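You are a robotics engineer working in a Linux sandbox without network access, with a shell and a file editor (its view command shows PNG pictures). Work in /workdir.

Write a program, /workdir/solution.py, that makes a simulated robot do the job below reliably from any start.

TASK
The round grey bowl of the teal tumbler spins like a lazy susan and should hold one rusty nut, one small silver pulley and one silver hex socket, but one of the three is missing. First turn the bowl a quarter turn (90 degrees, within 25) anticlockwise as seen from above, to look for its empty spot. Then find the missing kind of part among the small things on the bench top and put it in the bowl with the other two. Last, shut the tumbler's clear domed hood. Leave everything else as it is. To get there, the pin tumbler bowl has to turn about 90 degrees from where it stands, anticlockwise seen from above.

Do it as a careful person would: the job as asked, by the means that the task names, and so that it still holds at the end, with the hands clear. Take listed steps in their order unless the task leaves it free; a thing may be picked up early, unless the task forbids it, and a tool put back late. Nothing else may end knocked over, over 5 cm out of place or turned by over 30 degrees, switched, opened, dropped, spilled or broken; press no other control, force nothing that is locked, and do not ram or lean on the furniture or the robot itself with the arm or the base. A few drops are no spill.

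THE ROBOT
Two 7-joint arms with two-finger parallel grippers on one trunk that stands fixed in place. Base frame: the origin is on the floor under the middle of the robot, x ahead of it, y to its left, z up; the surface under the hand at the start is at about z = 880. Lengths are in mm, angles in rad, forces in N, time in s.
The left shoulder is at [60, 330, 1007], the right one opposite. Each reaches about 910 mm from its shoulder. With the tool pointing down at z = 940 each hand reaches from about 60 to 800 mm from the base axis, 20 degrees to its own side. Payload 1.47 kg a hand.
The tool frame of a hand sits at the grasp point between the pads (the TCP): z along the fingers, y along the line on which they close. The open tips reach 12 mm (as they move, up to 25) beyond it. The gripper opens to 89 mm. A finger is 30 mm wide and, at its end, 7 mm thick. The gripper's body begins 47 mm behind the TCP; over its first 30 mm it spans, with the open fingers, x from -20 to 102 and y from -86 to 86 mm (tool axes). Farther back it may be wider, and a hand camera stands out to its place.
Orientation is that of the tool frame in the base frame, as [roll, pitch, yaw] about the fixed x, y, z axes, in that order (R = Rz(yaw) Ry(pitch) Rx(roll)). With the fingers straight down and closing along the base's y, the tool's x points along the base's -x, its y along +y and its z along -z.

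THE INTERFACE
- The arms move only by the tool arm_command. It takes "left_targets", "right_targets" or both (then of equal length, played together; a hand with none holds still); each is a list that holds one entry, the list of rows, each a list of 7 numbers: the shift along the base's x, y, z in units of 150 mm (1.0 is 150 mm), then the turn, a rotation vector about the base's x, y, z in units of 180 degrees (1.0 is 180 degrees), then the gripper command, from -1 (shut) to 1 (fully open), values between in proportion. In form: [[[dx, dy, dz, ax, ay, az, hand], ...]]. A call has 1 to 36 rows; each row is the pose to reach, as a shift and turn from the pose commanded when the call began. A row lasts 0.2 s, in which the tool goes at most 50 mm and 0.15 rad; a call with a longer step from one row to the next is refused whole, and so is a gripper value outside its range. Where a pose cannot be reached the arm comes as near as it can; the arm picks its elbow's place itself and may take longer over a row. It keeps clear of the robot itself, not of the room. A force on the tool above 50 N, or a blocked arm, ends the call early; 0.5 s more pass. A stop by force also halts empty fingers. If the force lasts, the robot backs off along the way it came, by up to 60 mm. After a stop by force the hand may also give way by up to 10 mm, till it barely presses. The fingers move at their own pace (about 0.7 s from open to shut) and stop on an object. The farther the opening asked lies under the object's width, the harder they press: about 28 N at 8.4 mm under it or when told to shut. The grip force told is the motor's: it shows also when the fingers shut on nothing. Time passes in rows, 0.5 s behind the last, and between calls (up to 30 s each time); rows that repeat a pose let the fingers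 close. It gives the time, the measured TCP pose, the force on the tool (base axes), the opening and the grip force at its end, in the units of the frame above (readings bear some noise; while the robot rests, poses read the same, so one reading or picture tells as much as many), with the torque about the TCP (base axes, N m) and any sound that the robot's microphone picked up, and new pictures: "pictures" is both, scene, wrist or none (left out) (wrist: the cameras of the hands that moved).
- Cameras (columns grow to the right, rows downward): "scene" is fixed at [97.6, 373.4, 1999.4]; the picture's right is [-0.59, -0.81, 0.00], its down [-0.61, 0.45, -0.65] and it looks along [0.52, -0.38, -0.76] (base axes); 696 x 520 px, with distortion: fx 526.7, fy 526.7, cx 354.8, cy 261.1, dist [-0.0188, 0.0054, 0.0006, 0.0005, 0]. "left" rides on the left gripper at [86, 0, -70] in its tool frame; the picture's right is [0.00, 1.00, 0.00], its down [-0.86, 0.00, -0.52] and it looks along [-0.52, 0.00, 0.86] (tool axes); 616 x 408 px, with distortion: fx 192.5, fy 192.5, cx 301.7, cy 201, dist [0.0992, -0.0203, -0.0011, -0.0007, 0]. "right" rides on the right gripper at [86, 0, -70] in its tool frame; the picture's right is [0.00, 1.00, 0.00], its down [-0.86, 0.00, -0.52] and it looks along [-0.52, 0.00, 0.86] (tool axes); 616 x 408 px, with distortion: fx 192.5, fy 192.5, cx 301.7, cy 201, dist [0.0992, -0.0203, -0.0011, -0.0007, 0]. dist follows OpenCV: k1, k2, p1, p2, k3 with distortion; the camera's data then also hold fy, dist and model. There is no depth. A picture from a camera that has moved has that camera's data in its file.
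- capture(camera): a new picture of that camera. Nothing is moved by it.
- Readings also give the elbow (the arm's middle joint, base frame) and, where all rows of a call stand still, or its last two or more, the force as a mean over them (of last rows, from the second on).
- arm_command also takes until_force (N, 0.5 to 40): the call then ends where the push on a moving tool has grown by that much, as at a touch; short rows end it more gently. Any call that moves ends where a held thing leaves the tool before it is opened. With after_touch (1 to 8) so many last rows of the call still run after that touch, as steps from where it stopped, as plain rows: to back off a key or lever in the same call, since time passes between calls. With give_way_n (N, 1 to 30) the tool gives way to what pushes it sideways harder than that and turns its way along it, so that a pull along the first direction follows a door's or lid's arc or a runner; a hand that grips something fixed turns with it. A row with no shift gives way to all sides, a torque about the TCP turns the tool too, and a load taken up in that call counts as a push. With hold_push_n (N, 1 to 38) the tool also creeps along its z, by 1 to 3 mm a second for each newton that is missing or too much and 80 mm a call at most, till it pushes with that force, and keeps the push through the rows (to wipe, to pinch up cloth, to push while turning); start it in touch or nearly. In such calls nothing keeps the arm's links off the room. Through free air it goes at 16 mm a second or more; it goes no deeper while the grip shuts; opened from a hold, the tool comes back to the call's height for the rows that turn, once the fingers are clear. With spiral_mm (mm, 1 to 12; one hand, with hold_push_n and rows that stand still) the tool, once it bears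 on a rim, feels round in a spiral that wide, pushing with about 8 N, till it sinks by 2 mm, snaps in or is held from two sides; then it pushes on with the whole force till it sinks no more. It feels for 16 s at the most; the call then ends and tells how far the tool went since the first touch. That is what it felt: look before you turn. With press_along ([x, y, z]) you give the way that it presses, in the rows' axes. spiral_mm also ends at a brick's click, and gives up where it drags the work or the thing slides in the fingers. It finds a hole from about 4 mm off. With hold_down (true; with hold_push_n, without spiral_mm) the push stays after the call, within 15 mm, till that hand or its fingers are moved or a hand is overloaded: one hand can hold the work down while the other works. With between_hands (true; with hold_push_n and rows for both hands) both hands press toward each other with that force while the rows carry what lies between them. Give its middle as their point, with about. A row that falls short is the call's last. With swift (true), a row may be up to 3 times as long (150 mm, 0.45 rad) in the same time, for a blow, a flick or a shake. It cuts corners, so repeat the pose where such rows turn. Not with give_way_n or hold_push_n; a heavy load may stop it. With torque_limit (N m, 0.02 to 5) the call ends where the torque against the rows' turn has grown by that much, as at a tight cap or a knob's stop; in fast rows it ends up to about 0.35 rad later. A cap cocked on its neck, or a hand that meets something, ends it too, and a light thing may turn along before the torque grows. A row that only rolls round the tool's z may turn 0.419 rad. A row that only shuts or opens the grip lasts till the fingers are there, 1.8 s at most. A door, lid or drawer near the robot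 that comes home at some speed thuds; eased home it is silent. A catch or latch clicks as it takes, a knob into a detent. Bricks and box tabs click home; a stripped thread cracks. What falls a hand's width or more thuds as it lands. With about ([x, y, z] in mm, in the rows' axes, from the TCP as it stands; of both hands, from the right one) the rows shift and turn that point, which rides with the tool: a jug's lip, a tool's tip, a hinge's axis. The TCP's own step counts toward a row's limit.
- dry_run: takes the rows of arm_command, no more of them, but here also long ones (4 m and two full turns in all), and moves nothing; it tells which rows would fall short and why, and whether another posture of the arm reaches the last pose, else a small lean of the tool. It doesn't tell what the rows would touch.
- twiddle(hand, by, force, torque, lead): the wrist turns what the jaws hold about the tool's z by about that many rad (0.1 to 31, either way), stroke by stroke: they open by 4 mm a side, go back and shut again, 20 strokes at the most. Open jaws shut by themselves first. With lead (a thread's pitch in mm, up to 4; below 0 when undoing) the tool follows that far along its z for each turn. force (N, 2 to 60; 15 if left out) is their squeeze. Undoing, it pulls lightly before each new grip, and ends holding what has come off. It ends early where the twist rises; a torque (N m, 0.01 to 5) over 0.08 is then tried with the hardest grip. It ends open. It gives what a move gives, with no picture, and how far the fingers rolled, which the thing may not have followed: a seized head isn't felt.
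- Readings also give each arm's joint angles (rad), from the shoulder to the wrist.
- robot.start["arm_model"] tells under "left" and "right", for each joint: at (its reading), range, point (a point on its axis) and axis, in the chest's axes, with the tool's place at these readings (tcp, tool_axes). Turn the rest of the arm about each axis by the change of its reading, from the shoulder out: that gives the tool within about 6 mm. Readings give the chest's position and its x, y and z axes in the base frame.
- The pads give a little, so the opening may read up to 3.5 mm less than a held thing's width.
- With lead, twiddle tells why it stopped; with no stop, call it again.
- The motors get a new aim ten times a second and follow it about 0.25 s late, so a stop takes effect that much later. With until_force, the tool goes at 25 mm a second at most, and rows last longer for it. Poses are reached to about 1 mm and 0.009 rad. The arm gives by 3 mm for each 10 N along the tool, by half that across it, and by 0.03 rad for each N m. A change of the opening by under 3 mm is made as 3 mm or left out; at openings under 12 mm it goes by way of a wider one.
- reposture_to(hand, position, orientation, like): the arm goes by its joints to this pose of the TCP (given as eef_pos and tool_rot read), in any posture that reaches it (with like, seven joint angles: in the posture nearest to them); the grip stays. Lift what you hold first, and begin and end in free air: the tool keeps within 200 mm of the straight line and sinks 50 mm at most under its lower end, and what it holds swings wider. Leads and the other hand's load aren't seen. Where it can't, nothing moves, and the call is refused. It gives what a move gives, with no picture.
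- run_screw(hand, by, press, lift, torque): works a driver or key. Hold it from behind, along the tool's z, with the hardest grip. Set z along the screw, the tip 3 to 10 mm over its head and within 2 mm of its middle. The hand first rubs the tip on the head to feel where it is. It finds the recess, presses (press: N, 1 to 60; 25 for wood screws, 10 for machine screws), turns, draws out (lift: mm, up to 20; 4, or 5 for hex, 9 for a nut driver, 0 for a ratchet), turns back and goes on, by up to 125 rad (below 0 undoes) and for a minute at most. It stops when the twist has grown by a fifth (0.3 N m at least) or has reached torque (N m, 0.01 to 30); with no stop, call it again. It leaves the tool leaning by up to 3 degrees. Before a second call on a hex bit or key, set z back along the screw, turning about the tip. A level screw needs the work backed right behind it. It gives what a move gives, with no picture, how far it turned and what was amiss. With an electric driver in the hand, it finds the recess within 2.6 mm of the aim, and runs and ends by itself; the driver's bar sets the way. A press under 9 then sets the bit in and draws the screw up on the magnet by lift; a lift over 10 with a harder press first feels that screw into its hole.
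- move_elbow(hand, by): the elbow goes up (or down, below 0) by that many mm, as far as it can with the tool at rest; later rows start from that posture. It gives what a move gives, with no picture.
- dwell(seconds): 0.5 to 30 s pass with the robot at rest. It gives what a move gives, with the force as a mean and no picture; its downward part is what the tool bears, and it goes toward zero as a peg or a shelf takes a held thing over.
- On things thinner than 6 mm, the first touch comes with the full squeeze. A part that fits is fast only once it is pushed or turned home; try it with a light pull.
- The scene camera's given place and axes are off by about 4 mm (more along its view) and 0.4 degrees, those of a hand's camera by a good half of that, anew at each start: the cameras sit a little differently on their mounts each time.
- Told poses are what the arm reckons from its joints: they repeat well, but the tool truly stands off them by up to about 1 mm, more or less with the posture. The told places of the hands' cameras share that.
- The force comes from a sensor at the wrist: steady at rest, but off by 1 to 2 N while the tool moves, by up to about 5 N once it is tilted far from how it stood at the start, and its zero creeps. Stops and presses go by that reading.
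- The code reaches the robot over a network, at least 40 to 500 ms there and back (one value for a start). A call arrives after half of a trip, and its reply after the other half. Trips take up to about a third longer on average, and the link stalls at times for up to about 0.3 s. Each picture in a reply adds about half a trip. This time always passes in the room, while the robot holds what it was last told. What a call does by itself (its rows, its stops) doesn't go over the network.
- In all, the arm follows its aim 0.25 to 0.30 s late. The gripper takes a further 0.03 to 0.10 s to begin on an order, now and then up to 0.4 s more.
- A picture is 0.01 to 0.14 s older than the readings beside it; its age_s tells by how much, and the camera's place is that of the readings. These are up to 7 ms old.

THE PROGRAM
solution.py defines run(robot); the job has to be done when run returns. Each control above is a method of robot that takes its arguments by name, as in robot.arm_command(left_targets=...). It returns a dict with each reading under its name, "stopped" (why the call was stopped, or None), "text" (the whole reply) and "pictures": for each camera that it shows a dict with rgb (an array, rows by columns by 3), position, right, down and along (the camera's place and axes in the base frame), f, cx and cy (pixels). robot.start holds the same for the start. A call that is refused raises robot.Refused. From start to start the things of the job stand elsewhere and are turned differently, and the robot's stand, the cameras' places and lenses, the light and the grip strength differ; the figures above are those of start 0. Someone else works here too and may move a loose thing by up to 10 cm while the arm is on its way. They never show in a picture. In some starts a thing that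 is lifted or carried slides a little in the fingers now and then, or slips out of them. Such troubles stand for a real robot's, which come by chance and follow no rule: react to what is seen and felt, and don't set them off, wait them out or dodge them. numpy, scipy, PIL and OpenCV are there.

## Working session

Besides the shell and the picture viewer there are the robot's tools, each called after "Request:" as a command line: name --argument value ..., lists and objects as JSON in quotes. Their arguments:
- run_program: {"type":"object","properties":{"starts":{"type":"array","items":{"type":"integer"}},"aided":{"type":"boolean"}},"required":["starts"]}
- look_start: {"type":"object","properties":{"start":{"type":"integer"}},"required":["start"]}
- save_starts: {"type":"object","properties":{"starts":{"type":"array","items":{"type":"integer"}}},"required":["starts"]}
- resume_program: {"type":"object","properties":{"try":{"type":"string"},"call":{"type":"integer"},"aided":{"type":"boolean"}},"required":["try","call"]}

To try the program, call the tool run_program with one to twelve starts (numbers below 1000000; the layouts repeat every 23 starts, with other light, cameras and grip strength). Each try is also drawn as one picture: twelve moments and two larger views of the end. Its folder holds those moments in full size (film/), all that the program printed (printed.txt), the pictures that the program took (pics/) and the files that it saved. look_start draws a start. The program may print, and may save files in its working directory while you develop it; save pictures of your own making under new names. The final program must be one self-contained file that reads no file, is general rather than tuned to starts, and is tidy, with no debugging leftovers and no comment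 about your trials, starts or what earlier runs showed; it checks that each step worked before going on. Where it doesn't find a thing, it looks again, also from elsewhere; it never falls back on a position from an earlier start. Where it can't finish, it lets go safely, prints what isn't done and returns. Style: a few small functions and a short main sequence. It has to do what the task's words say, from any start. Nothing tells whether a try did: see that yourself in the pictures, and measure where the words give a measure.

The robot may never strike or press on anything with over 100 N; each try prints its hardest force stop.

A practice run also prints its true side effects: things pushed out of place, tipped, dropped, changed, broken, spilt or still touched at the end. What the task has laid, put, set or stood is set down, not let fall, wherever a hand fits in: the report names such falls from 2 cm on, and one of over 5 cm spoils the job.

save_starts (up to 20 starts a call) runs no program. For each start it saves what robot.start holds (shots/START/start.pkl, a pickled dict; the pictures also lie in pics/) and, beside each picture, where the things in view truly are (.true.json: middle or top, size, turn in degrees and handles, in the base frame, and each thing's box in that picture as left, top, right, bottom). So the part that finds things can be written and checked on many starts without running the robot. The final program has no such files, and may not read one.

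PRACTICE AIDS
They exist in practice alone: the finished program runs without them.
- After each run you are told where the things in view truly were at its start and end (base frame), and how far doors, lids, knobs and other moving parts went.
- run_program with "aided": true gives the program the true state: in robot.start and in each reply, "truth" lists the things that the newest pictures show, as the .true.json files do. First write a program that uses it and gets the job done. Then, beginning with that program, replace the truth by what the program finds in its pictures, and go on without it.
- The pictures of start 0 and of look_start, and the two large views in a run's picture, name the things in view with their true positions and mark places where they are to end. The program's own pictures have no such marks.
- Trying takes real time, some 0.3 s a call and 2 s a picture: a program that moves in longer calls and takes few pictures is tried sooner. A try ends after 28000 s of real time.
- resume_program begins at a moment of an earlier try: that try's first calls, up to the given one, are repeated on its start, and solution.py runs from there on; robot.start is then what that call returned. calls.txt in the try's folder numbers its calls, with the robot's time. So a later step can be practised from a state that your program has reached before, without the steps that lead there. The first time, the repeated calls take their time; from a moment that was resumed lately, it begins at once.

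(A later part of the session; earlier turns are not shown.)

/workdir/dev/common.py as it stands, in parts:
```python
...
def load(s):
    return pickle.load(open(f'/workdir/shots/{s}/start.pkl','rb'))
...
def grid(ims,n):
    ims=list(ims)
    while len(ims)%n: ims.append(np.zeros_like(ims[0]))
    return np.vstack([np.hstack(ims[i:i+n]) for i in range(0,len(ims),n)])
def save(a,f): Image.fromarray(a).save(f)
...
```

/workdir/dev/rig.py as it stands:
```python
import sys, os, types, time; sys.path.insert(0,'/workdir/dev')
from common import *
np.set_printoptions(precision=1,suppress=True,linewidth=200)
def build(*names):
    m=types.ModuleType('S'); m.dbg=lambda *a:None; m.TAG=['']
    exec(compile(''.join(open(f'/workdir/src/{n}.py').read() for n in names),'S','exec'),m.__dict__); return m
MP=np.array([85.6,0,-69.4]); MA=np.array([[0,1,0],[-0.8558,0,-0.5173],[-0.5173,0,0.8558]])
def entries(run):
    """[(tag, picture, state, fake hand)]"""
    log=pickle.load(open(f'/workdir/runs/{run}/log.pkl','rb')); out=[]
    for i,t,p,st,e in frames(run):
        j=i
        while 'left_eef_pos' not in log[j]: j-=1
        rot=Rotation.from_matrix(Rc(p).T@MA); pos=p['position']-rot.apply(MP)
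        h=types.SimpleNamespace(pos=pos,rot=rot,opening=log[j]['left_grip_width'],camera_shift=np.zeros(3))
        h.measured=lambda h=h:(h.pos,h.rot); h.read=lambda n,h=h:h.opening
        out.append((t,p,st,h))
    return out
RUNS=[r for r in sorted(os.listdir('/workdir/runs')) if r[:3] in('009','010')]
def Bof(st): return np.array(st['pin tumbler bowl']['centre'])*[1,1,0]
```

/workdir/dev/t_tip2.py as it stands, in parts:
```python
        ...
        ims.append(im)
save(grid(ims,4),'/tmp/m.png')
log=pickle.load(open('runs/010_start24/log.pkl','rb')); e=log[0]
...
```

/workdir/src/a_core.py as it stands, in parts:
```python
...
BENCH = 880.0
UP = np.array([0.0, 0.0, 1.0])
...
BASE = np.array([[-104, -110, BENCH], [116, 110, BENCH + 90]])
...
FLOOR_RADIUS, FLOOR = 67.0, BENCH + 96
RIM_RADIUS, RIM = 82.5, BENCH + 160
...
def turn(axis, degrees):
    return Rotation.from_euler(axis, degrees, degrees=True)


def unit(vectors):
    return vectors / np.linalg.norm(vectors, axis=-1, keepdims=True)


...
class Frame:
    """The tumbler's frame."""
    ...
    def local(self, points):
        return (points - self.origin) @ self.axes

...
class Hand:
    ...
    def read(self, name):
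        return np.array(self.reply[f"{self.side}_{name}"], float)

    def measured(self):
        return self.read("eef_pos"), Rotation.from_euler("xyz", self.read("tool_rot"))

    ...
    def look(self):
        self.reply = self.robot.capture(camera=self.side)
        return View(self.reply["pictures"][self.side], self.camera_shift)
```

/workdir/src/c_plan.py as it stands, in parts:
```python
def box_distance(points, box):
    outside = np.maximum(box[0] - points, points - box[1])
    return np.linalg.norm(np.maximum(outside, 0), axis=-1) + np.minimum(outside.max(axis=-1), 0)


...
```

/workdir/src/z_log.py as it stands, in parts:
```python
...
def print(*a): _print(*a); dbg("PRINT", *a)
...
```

```bash
cd /workdir && python - <<'E'
p='src/b1_view.py'; s=open(p).read()
s=s.replace('''def spot_tumbler(view):''','''def calibrate(hand, views):
    """Find how the camera really sits on the hand, from the open fingers' outline in the views."""
    edges = [((16.5, 47, 12), (16.5, 51.5, 12)), ((16.5, 52.5, 10.5), (16.5, 52.5, 1)),
             ((9, 44.5, 11.5), (-8, 44.5, 11.5)), ((-12, 44.5, 7.5), (-12, 44.5, -16.5))]
    lines = [np.linspace(*edge, 8) * [1, side, 1] for edge in edges for side in (1, -1)]

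    def score(shifts):
        return sum(view.contrast(view.on_hand(line) - (shifts @ view.axes)[:, None], hand_too=True)
                   for view in views for line in lines)

    hand.camera_shift = hand.camera_shift + climb(score, np.zeros(3), [(10, 21), (1, 9)])


def spot_tumbler(view):''')
open(p,'w').write(s)
E
cat > src/b1_view.py <<'E'


class View:
    """A picture from the hand's camera, in which points of the room can be looked up."""

    def __init__(self, picture, hand):
        self.rgb = picture["rgb"].astype(np.float32)
        self.axes = np.array([picture[axis] for axis in ("right", "down", "along")])
        self.position = picture["position"] + hand.camera_shift @ self.axes
        self.focus = np.array([picture["f"], picture["fy"]])
        self.middle = np.array([picture["cx"], picture["cy"]])
        self.distortion = picture["dist"]
        self.tool = hand.measured()
        self.hidden = self.hand_outline(hand.read("grip_width") / 2)

    def pixels(self, points):
        x, y, z = np.moveaxis((points - self.position) @ self.axes.T, -1, 0)
        x, y = np.clip([x, y] / np.maximum(z, 1e-3), -1.8, 1.8)
        k1, k2, p1, p2, k3 = self.distortion
        r2 = x * x + y * y
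        gain = 1 + r2 * (k1 + r2 * (k2 + r2 * k3)) + 2 * (p1 * y + p2 * x)
        return np.stack([x * gain + p2 * r2, y * gain + p1 * r2], axis=-1) * self.focus + self.middle

    def on_hand(self, points):
        return self.tool[0] + self.tool[1].apply(points)

    def hand_outline(self, pad):
        """The pixels that the fingers and the gripper may cover."""
        covered = np.zeros(self.rgb.shape[:2], np.uint8)
        tip = np.interp(pad, [22, 45], [26, 14])
        finger = [(pad - 1, tip), (pad + 8, tip), (pad + 15, -5), (55 + pad * 0.8, -45), (90, -65),
                  (0, -65), (0, -42), (pad - 1, -35)]
        for side, x in product((1, -1), (-16, 0, 16)):
            outline = self.pixels(self.on_hand([(x, side * y, z) for y, z in finger]))
            cv2.fillPoly(covered, [outline.round().astype(np.int32)], 1)
        return covered > 0

    def at(self, image, points):
        """The image's values at the points; NaN where they are outside it or hidden by the hand."""
        image = image.astype(np.float32)
        image[self.hidden] = np.nan
        return sample(image, self.pixels(points))

    def contrast(self, lines):
        """The mean step in colour across lines, which are rows of points."""
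        pixels = self.pixels(lines)
        across = unit(np.gradient(pixels, axis=-2))[..., ::-1] * [1, -1]
        image = cv2.GaussianBlur(self.rgb, (0, 0), 0.7)
        step = np.linalg.norm(sample(image, pixels + across) - sample(image, pixels - across), axis=-1)
        return np.sqrt(np.nan_to_num(step)).mean(axis=-1)


def sample(image, pixels):
    count = pixels.size // 2
    rows = np.resize(pixels, (count // 2048 + 1, 2048, 2)).astype(np.float32)
    values = cv2.remap(image, rows, None, cv2.INTER_LINEAR, borderValue=[np.nan] * 4)
    return values.reshape(-1, *image.shape[2:])[:count].reshape(pixels.shape[:-1] + image.shape[2:])


def lattice(middle, reach, count):
    return middle + np.array(list(product(*(np.linspace(-r, r, n) for _, r, n in np.broadcast(middle, reach, count)))))


def climb(score, start, rounds):
    """The best of ever finer lattices, each given by its reach and its count of points a side."""
    for reach, count in rounds:
        trials = lattice(start, reach, count)
        start = trials[np.argmax(score(trials))]
    return start


def circle(radius, height, count=48):
    return turn("z", np.linspace(0, 360, count, endpoint=False)[:, None]).apply([radius, 0, height])


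def placed(points, frames):
    """Points of the tumbler for each row of x, y and yaw."""
    axes = turn("z", frames[:, 2:]).as_matrix()
    return points @ axes.transpose(0, 2, 1) + frames[:, None] * [1, 1, 0]


def camera_error(views):
    """How far the camera sits off its told place, from the open fingers' edges in the views."""
    edges = [((16.5, 47, 12), (16.5, 51.5, 12)), ((16.5, 52.5, 10.5), (16.5, 52.5, 1)),
             ((9, 44.5, 11.5), (-8, 44.5, 11.5)), ((-12, 44.5, 7.5), (-12, 44.5, -16.5))]
    lines = [np.linspace(*edge, 8) * [1, side, 1] for edge in edges for side in (1, -1)]

    def score(shifts):
        return sum(view.contrast(view.on_hand(line) - (shifts @ view.axes)[:, None])
                   for view in views for line in lines)

    return climb(score, np.zeros(3), [(10, 21), (1, 9)])


def spot_tumbler(view):
    """The tumbler's rough frame, from the outline of its teal body; None if it is not in view."""
    red, green, blue = np.moveaxis(view.rgb, -1, 0)
    teal = (np.minimum(green, blue) > 1.4 * red + 10) & (blue < 1.3 * green)
    body = [(-97, y, BASE[1, 2]) for y in range(-90, 91, 30)] + [(103, y, z) for y in (-100, 100) for z in (1030, 1060, 1090)]
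    around = [(x, y, BENCH) for x, y in [(-120, 0), (-120, 30), (-120, 95), (-120, -95), (-90, 150), (-90, -150)]]
    around += [(103, y, z) for y in (-120, 120) for z in (1030, 1060, 1090)]
    frames = lattice([700, 130, 0], [350, 500, 30], [89, 126, 5])
    score = sum(sign * np.nan_to_num(view.at(teal, placed(np.array(points), frames))).mean(axis=1)
                for sign, points in ((1, body), (-1, around)))
    return Frame(*frames[np.argmax(score)]) if score.max() > 0.7 else None


def fit_tumbler(views, rough):
    """The frame near a rough one in which the bowl's and the body's edges fit the views best."""
    edges = [circle(RIM_RADIUS, RIM), circle(FLOOR_RADIUS, FLOOR)]
    edges += [np.linspace((104, y, 1010), (104, y, 1095), 12) for y in (-109, 109)]
    edges += [np.linspace((-95, y, 968), (-50, y, 968), 12) for y in (-105, 105)]

    def score(frames):
        return sum(view.contrast(placed(edge, frames)) * len(edge) for view in views for edge in edges)

    rounds = [([24, 24, 12], [25, 25, 13]), (2, 9), (0.5, 7)]
    return Frame(*climb(score, np.array([*rough.origin[:2], rough.yaw]), rounds))
E
cat >> dev/rig.py <<'E'
SOCK='sixteen millimeter hex socket'
def calibrated(S,run):
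    """[(tag, view, state)] with the camera calibrated"""
    E=entries(run); f=f'/workdir/runs/{run}/shift.npy'
    if not os.path.exists(f): np.save(f,S.camera_error([S.View(e[1],e[3]) for e in E if e[0] in('tumbler','bowl')][:3]))
    sh=np.load(f); out=[]
    for t,p,st,h in E:
        h.camera_shift=sh; out.append((t,S.View(p,h),st))
    return out
def surveys(E):
    """[(survey views, near view, grasp view, socket truth)]"""
    out=[]; i=0
    while i<len(E):
        if E[i][0]=='survey':
            j=i
            while j<len(E) and E[j][0]=='survey': j+=1
            near=E[j] if j<len(E) and E[j][0]=='near' else None
            out.append(([e[1] for e in E[i:j]],near and near[1],(near or E[j-1])[2][SOCK],E[j-1][2][SOCK])); i=j
        else: i+=1
    return out
E
cat > dev/t_patch.py <<'E'
from rig import *
S=build('a_core','b1_view'); rows={0:[],1:[]}
for r in RUNS:
    for vs,near,t,t2 in surveys(calibrated(S,r)):
        c=np.array(t2['centre']); ly=int(abs(c[2]-897)>2); z=893 if ly else 914
        g=np.arange(30,-30,-.6); P=np.stack(np.broadcast_arrays(c[0]+g[:,None],c[1]+g[None],z),-1)
        ims=[np.nan_to_num(v.at(v.rgb,P),nan=90).astype(np.uint8) for v in vs+[near or vs[0]]]
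        cv2.putText(ims[0],r[9:],(2,14),0,0.5,(255,0,0),1); rows[ly].append(np.hstack(ims))
print(len(rows[0]),len(rows[1]))
n=max(map(len,rows.values()))
save(np.hstack([np.vstack(rows[k]+[0*rows[k][0]]*(n-len(rows[k]))) for k in(0,1)]),'/tmp/m.png')
E
python dev/t_patch.py
```

```text
17 14
```

View /tmp/m.png

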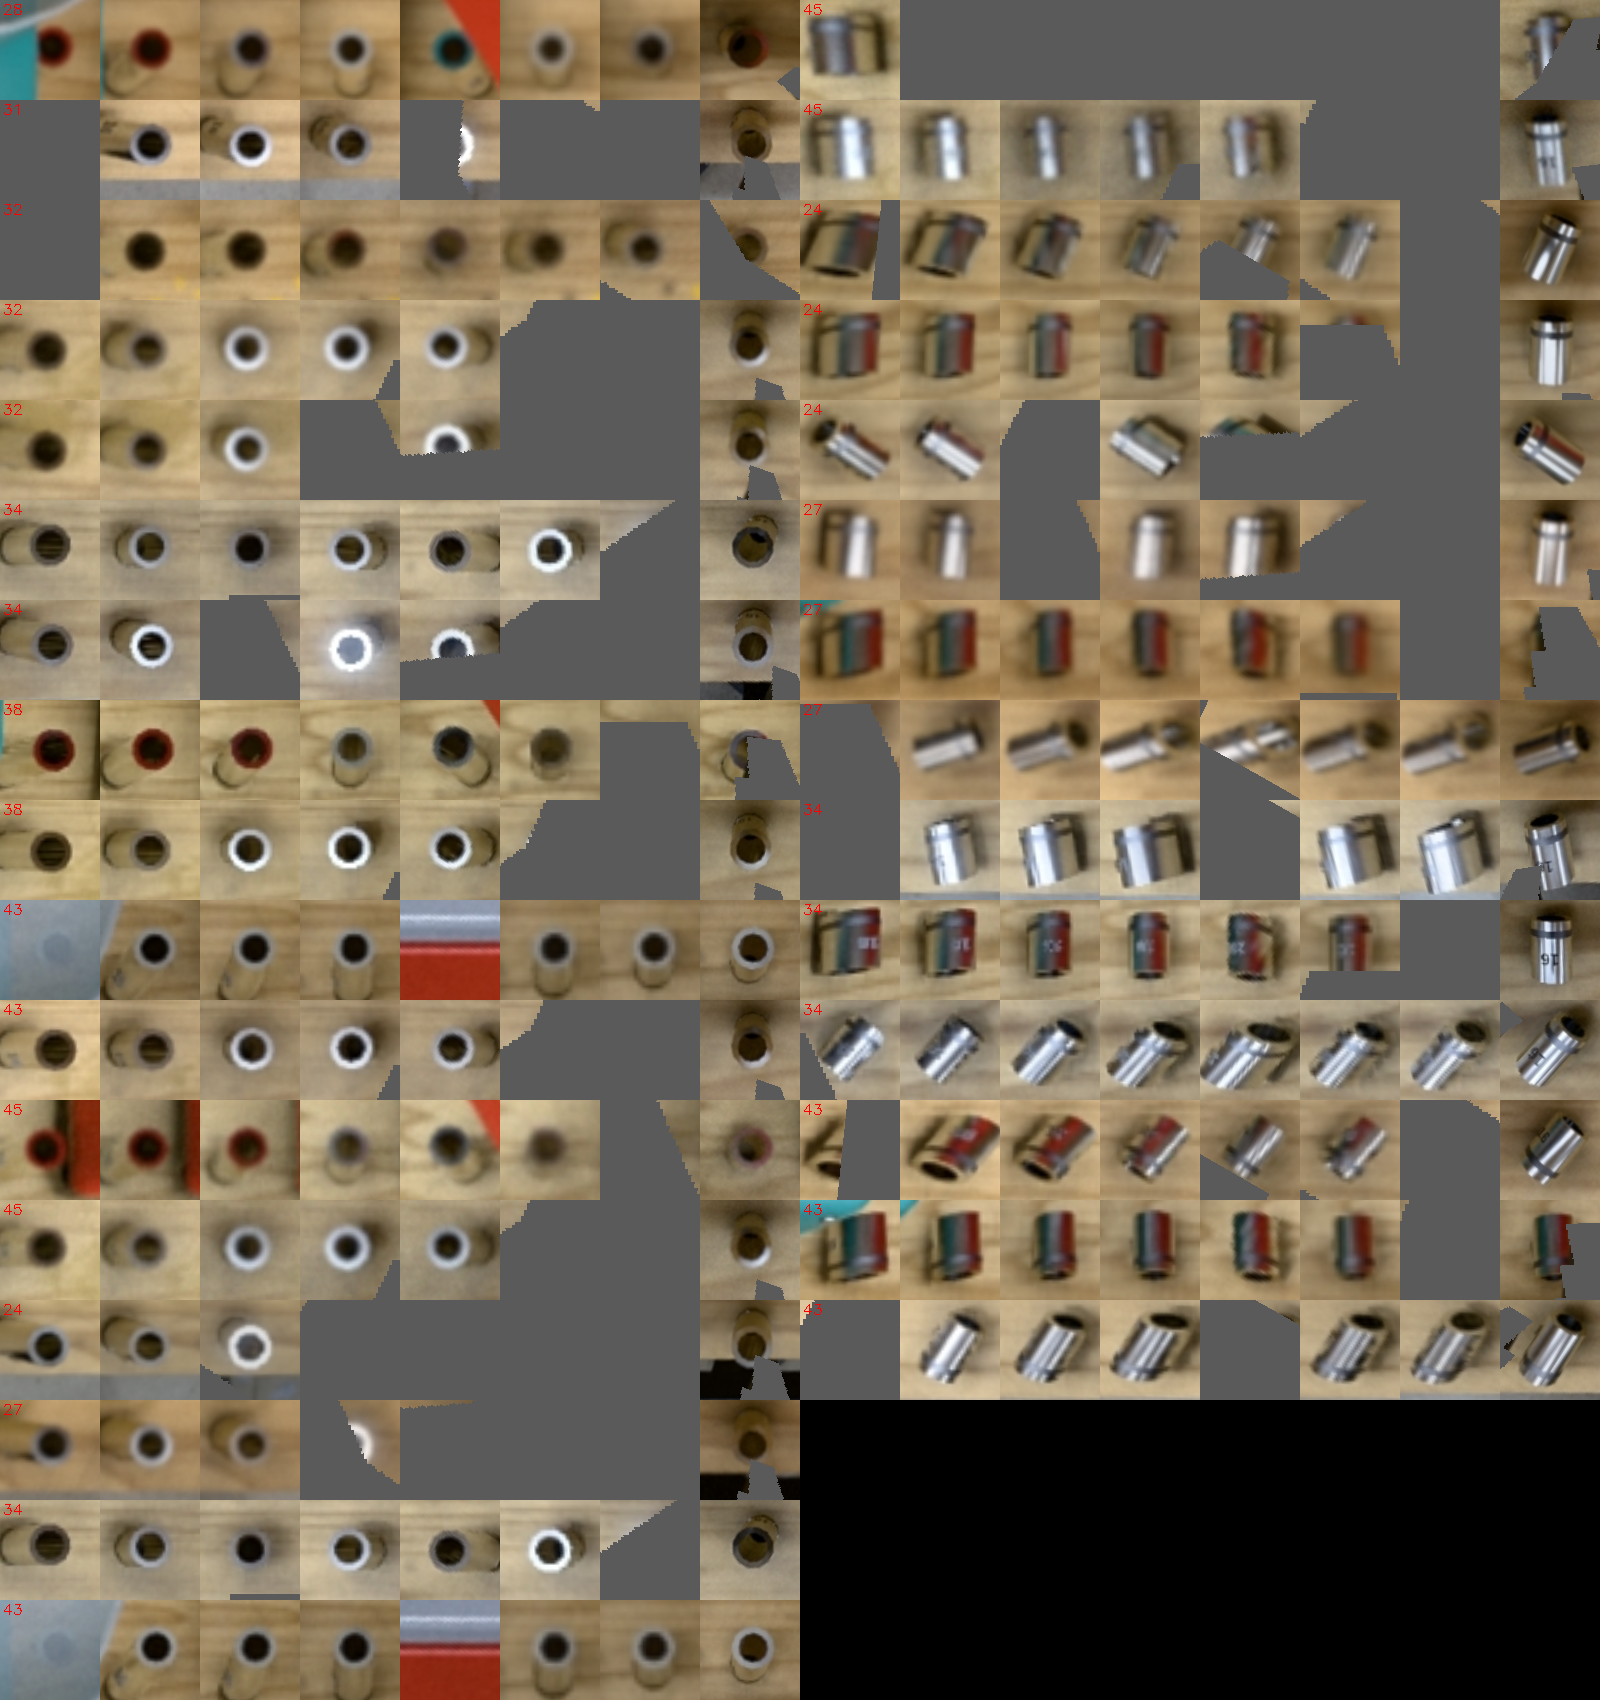

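```bash
cd /workdir
cat > dev/t_wood.py <<'E'
from rig import *
S=build('a_core','b1_view'); ims=[]
for r,k in(('009_start28',3),('009_start34',0),('010_start27',4),('009_start45',5)):
    E=calibrated(S,r); vs=surveys(E)[0][0]; B=Bof(E[3][2]); v=vs[k]
    def chroma(v):
        l=np.log(cv2.GaussianBlur(v.rgb,(0,0),0.8)+6); return np.dstack([l[...,0]-l[...,1],l[...,1]-l[...,2],l[...,1]])
    P=B+S.lattice([-200,0,880],[80,200,0],[20,40,1])
    print(r,[np.round(np.nanmedian(w.at(chroma(w),P),0),2).tolist() for w in vs[:5]])
    c=chroma(v)-np.nanmedian([w.at(chroma(w),P) for w in vs],axis=(0,1))
    a=cv2.applyColorMap(np.clip(128+c[...,0]*128/.4,0,255).astype(np.uint8),cv2.COLORMAP_TURBO)[...,::-1]
    b=cv2.applyColorMap(np.clip(128+c[...,1]*128/.8,0,255).astype(np.uint8),cv2.COLORMAP_TURBO)[...,::-1]
    ims+=[v.rgb.astype(np.uint8)[:300],a[:300],b[:300]]
save(grid(ims,3),'/tmp/m.png')
E
python dev/t_wood.py
```

```text
009_start28 [[0.15000000596046448, 0.2800000011920929, 5.190000057220459], [0.15000000596046448, 0.2800000011920929, 5.179999828338623], [0.15000000596046448, 0.27000001072883606, 5.179999828338623], [0.15000000596046448, 0.27000001072883606, 5.309999942779541], [0.15000000596046448, 0.2800000011920929, 5.239999771118164]]
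009_start34 [[0.09000000357627869, 0.20000000298023224, 5.130000114440918], [0.09000000357627869, 0.1899999976158142, 5.119999885559082], [0.07999999821186066, 0.1899999976158142, 5.170000076293945], [0.07999999821186066, 0.1899999976158142, 5.179999828338623], [0.07999999821186066, 0.1899999976158142, 5.190000057220459]]
010_start27 [[0.18000000715255737, 0.33000001311302185, 5.059999942779541], [0.17000000178813934, 0.3199999928474426, 5.050000190734863], [0.17000000178813934, 0.3199999928474426, 5.070000171661377], [0.17000000178813934, 0.3100000023841858, 5.119999885559082], [0.17000000178813934, 0.3199999928474426, 5.099999904632568]]
009_start45 [[0.09000000357627869, 0.2199999988079071, 5.320000171661377], [0.09000000357627869, 0.2199999988079071, 5.119999885559082], [0.09000000357627869, 0.2199999988079071, 5.190000057220459], [0.09000000357627869, 0.2199999988079071, 5.260000228881836], [0.09000000357627869, 0.2199999988079071, 5.28000020980835]]
```

View /tmp/m.png

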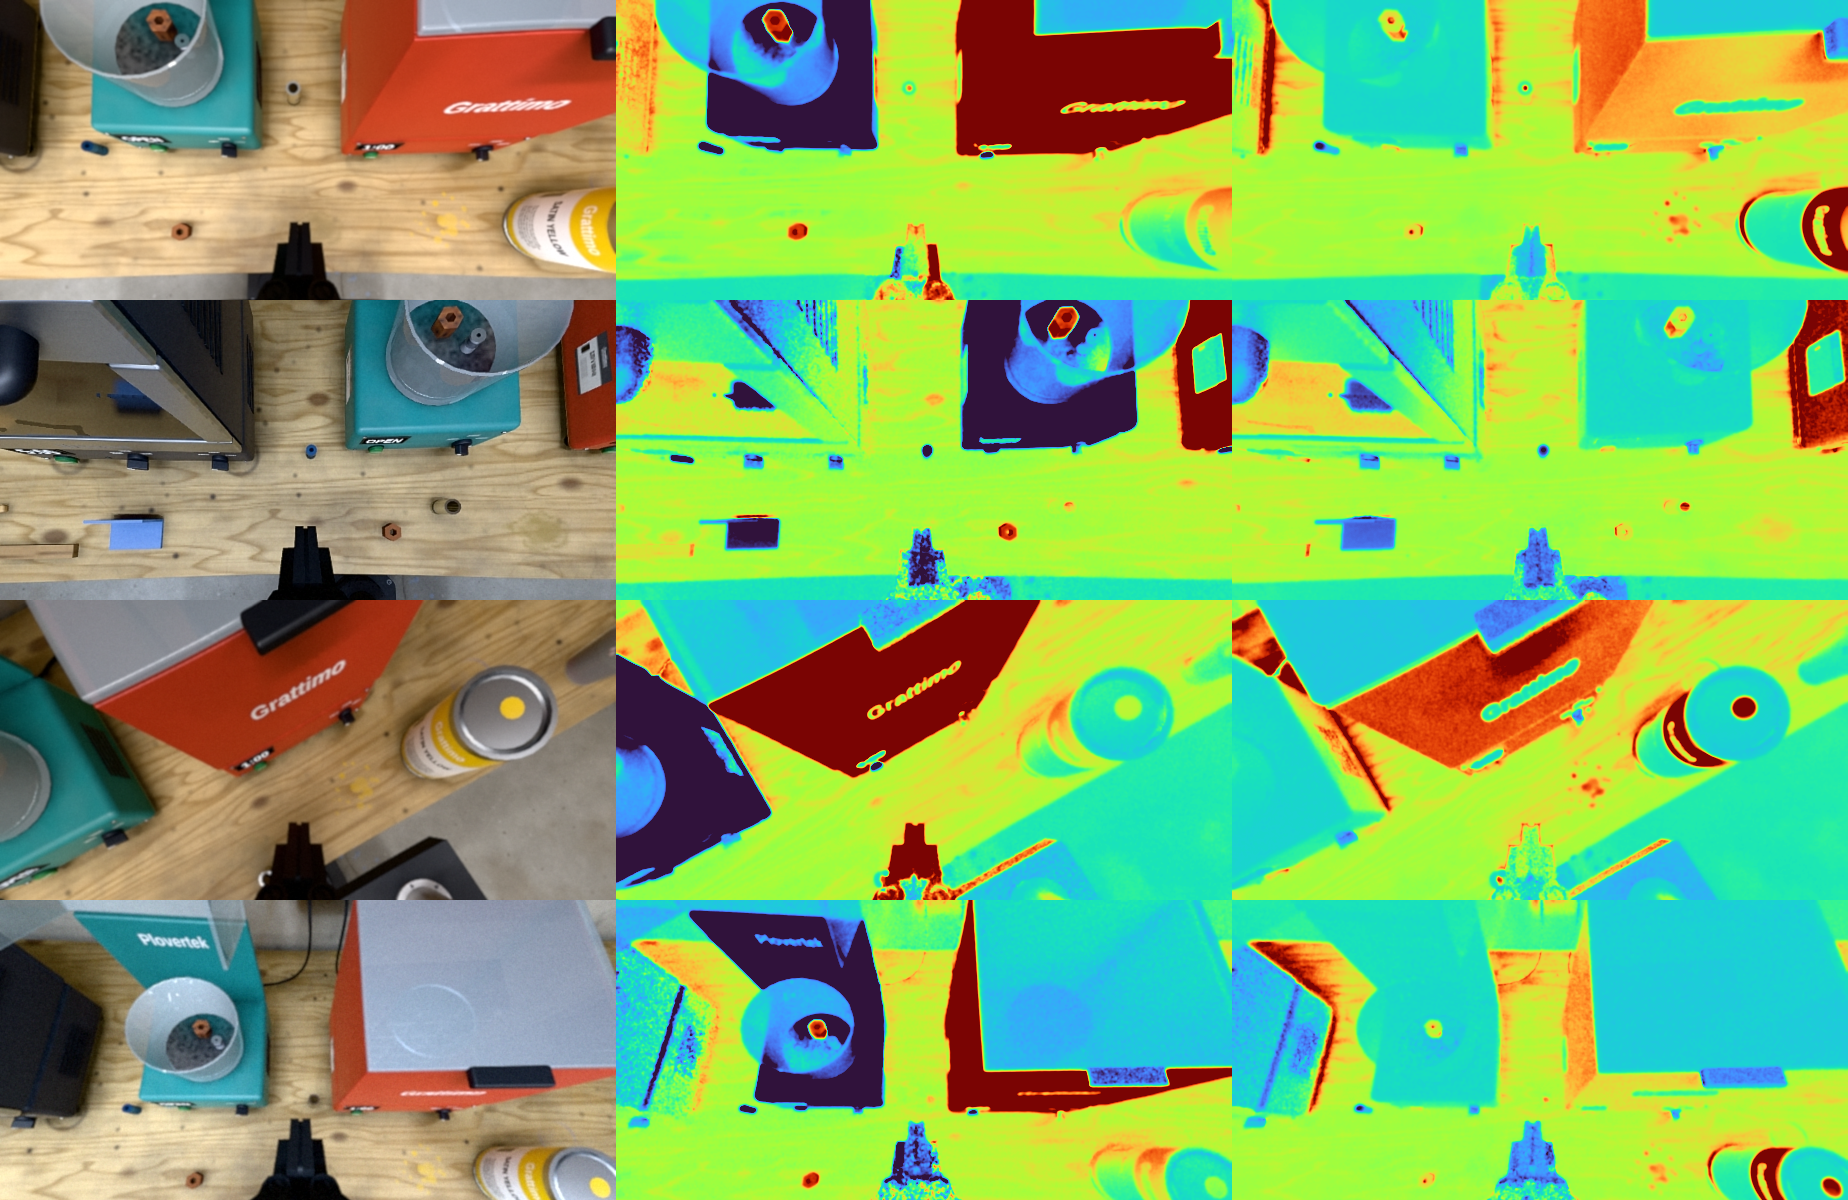

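```bash
cd /workdir && cat > src/b2_room.py <<'E'


def tones(view):
    """Red over green, green over blue and the brightness, all as logarithms."""
    red, green, blue = np.moveaxis(np.log(cv2.GaussianBlur(view.rgb, (0, 0), 0.6) + 6), -1, 0)
    return np.dstack([red - green, green - blue, green])


def bare_wood(view, wood):
    """The pixels that show the bench top: plain wood, and shaded wood that joins it."""
    redder, yellower, brighter = np.moveaxis(tones(view) - wood, -1, 0)
    plain = (abs(redder) < 0.05) & (abs(yellower - 0.03) < 0.08) & (brighter > -0.3)
    shade = np.maximum(-brighter, 0)
    shaded = (abs(redder - 0.02 - 0.06 * shade) < 0.07 + 0.06 * shade) & (yellower > -0.08 + 0.1 * shade) & (shade < 1.2)
    shaded = ndimage.binary_opening(shaded & ~view.hidden, np.ones((3, 3)))
    return ndimage.binary_propagation(ndimage.binary_opening(plain & shaded, np.ones((7, 7))), mask=shaded)
E
cat > dev/t_map.py <<'E'
from rig import *
S=build('a_core','b1_view','b2_room'); ims=[]; pv=[]
for r,k in zip(RUNS[:9],(0,1,4,0,4,5,6,3,4)):
    E=calibrated(S,r); vs=surveys(E)[0][0]; B=Bof(E[3][2])
    P=B+S.lattice([-200,0,880],[80,200,0],[20,40,1])
    wood=np.nanmedian([w.at(S.tones(w),P) for w in vs],axis=(0,1))
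    G=B+np.stack(np.broadcast_arrays(np.arange(330,-380,-2.)[:,None],np.arange(500,-730,-2.)[None],880),-1)
    n=sum(v.at(S.bare_wood(v,wood),G)>0.5 for v in vs)
    im=np.array([[0,0,0],[200,60,60],[120,120,200],[200,200,200]],np.uint8)[np.minimum(n,3)]
    for (x0,y0),(x1,y1) in(((-114,-510),(126,-250)),((-104,-110),(116,110)),((-130,262),(150,500))):
        cv2.rectangle(im,((500-y0)//2,(330-x0)//2),((500-y1)//2,(330-x1)//2),(0,255,0),1)
    cv2.circle(im,((500+580)//2,(330+239)//2),27,(0,255,0),1)
    ims.append(im)
    a=vs[k].rgb.astype(np.uint8); a[S.bare_wood(vs[k],wood),2]=255; pv.append(a[:300,:615])
save(np.vstack([grid(ims,3),grid(pv[:6],3)]),'/tmp/m.png')
E
python dev/t_map.py
```

```text
(no output)
```

View /tmp/m.png

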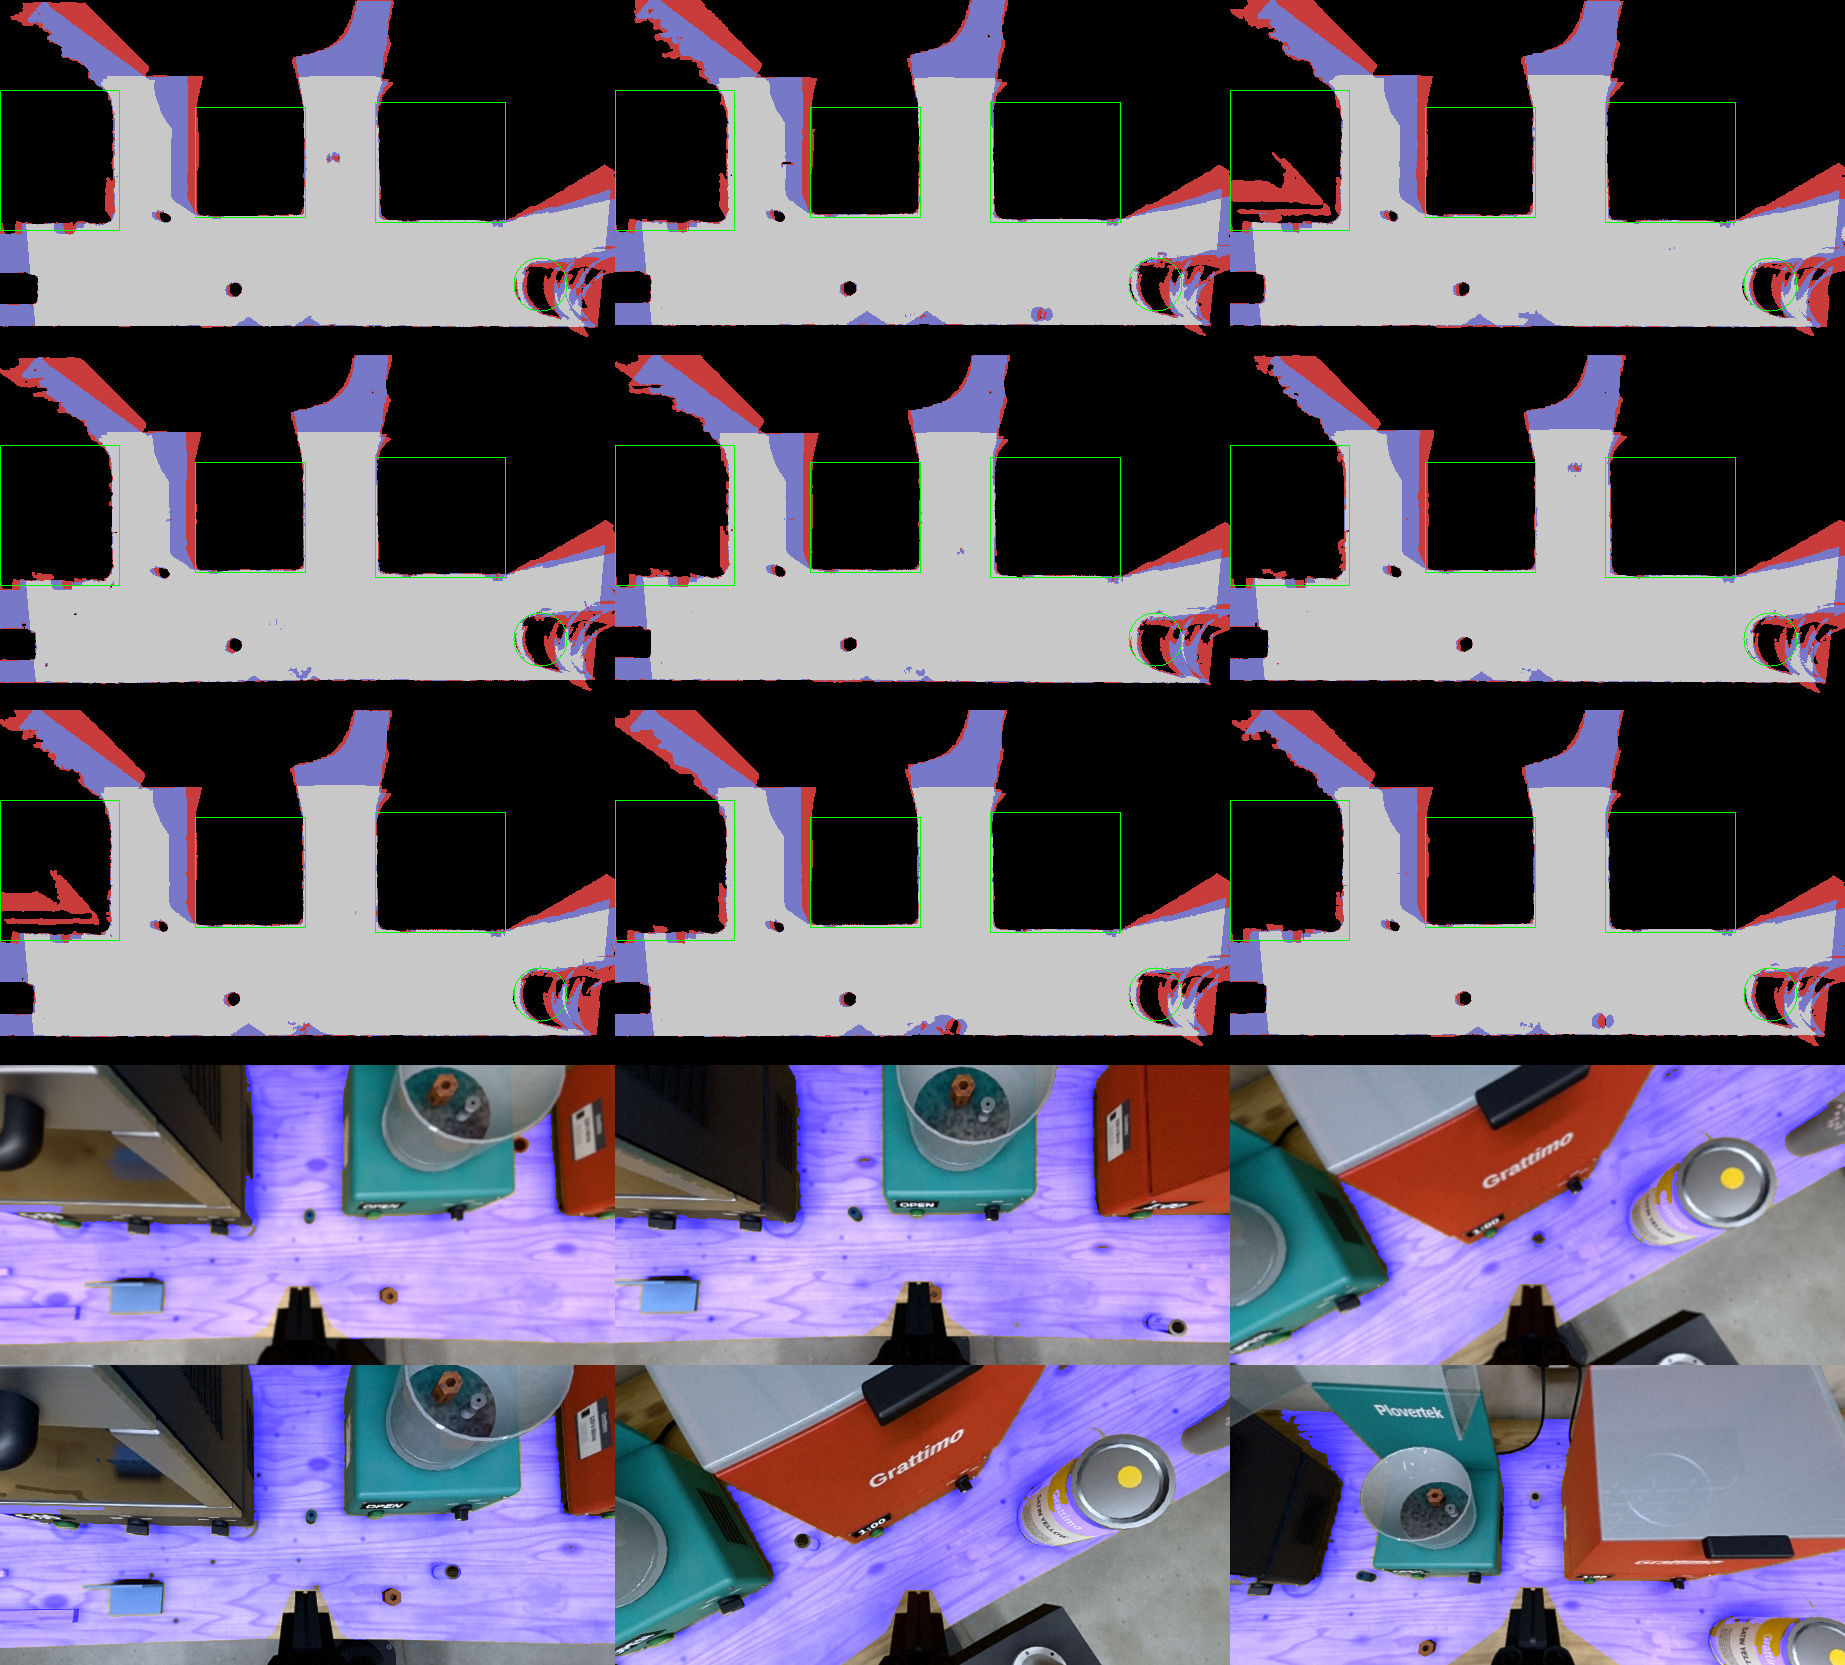

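```bash
cd /workdir && cat >> src/b2_room.py <<'E'


def chart(tumbler, x, y, cell):
    """A level grid of points at height 0, between those limits of the tumbler's frame."""
    x, y = np.meshgrid(np.arange(*x, cell), np.arange(*y, cell), indexing="ij")
    return tumbler.at(np.dstack([x, y, 0 * x]))


class Room:
    """What stands on the bench: wherever its bare top cannot be seen, something is taken to be."""

    X, Y, CELL = (-420, 260), (-760, 900), 2.0

    def __init__(self, tumbler, views):
        self.tumbler, self.grid = tumbler, chart(tumbler, self.X, self.Y, self.CELL)
        patch = tumbler.at(lattice([-200, 0, BENCH], [80, 200, 0], [20, 40, 1]))
        self.wood = np.nanmedian([view.at(tones(view), patch) for view in views], axis=(0, 1))
        bare = [bare_wood(view, self.wood) for view in views]
        seen = [sum(view.at(mask, self.grid + height * UP) > 0.5 for view, mask in zip(views, bare)) >= 2
                for height in (BENCH, BENCH + 25)]
        self.taken = ~(seen[0] & seen[1])
        self.edge = np.argmax(seen[0].sum(axis=1) > 100)
        self.taken[:self.edge + 15] = False
        self.taken[box_distance(tumbler.local(self.grid) + BENCH * UP, BASE) < 16] = False
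        self.tall = self.taken & (self.away_from(self.away_from(~self.taken) > 30) < 45)
        self.to_tall, self.to_any = self.away_from(self.tall), self.away_from(self.taken)

    def away_from(self, cells):
        return ndimage.distance_transform_edt(~cells) * self.CELL
E
cat > dev/t_det.py <<'E'
from rig import *
S=build('a_core','b1_view','b2_room','c_plan')
from scipy import ndimage
import pickle
if __name__=='__main__':
  D=[]; ims=[]
  for r in RUNS:
    E=calibrated(S,r); B=Bof(E[3][2]); T=S.Frame(B[0],B[1])
    for n,(vs,near,t,t2) in enumerate(surveys(E)):
        t0=time.time(); room=S.Room(T,vs)
        c=np.array(t2['centre']); ly=abs(c[2]-897)>2
        D.append(dict(run=r,n=n,B=B,c=c,lying=t2['yaw']+90 if ly else None,wood=room.wood,to_tall=room.to_tall.astype(np.float16),edge=room.edge))
        if n==0 and len(ims)<6 or ly and len(ims)>=6 and len(ims)<10:
            im=np.full(room.taken.shape+(3,),200,np.uint8); im[room.taken]=(200,0,0); im[room.tall]=0; im[:room.edge]=150; ims.append(im[::-1,::-1])
        j=np.argmax(room.tall[210,:320][::-1]); 
        if n==0: print(r,'shaker side',[S.Room.Y[0]+2*(319-np.argmax(room.tall[i,:320][::-1])) for i in(165,190,210,230,255)],'edge',room.edge*2-420,round(time.time()-t0,1))
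  pickle.dump(D,open('/tmp/D.pkl','wb')); save(grid(ims,2),'/tmp/m.png')
E
python dev/t_det.py
```

```text
009_start28 shaker side [np.int64(-248), np.int64(-248), np.int64(-250), np.int64(-250), np.int64(-246)] edge -322 0.4
009_start31 shaker side [np.int64(-248), np.int64(-248), np.int64(-248), np.int64(-250), np.int64(-248)] edge -318 0.4
009_start32 shaker side [np.int64(-246), np.int64(-244), np.int64(-248), np.int64(-246), np.int64(-244)] edge -322 0.3
009_start34 shaker side [np.int64(-246), np.int64(-246), np.int64(-250), np.int64(-248), np.int64(-246)] edge -324 0.4
009_start38 shaker side [np.int64(-250), np.int64(-248), np.int64(-252), np.int64(-252), np.int64(-248)] edge -324 0.3
009_start43 shaker side [np.int64(-250), np.int64(-250), np.int64(-252), np.int64(-254), np.int64(-250)] edge -322 0.4
009_start45 shaker side [np.int64(-246), np.int64(-246), np.int64(-248), np.int64(-248), np.int64(-246)] edge -320 0.4
010_start24 shaker side [np.int64(-246), np.int64(-246), np.int64(-250), np.int64(-248), np.int64(-246)] edge -320 0.3
010_start27 shaker side [np.int64(-248), np.int64(-246), np.int64(-250), np.int64(-250), np.int64(-248)] edge -318 0.3
010_start34 shaker side [np.int64(-248), np.int64(-246), np.int64(-250), np.int64(-250), np.int64(-244)] edge -324 0.3
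010_start43 shaker side [np.int64(-250), np.int64(-250), np.int64(-252), np.int64(-254), np.int64(-250)] edge -322 0.3
```

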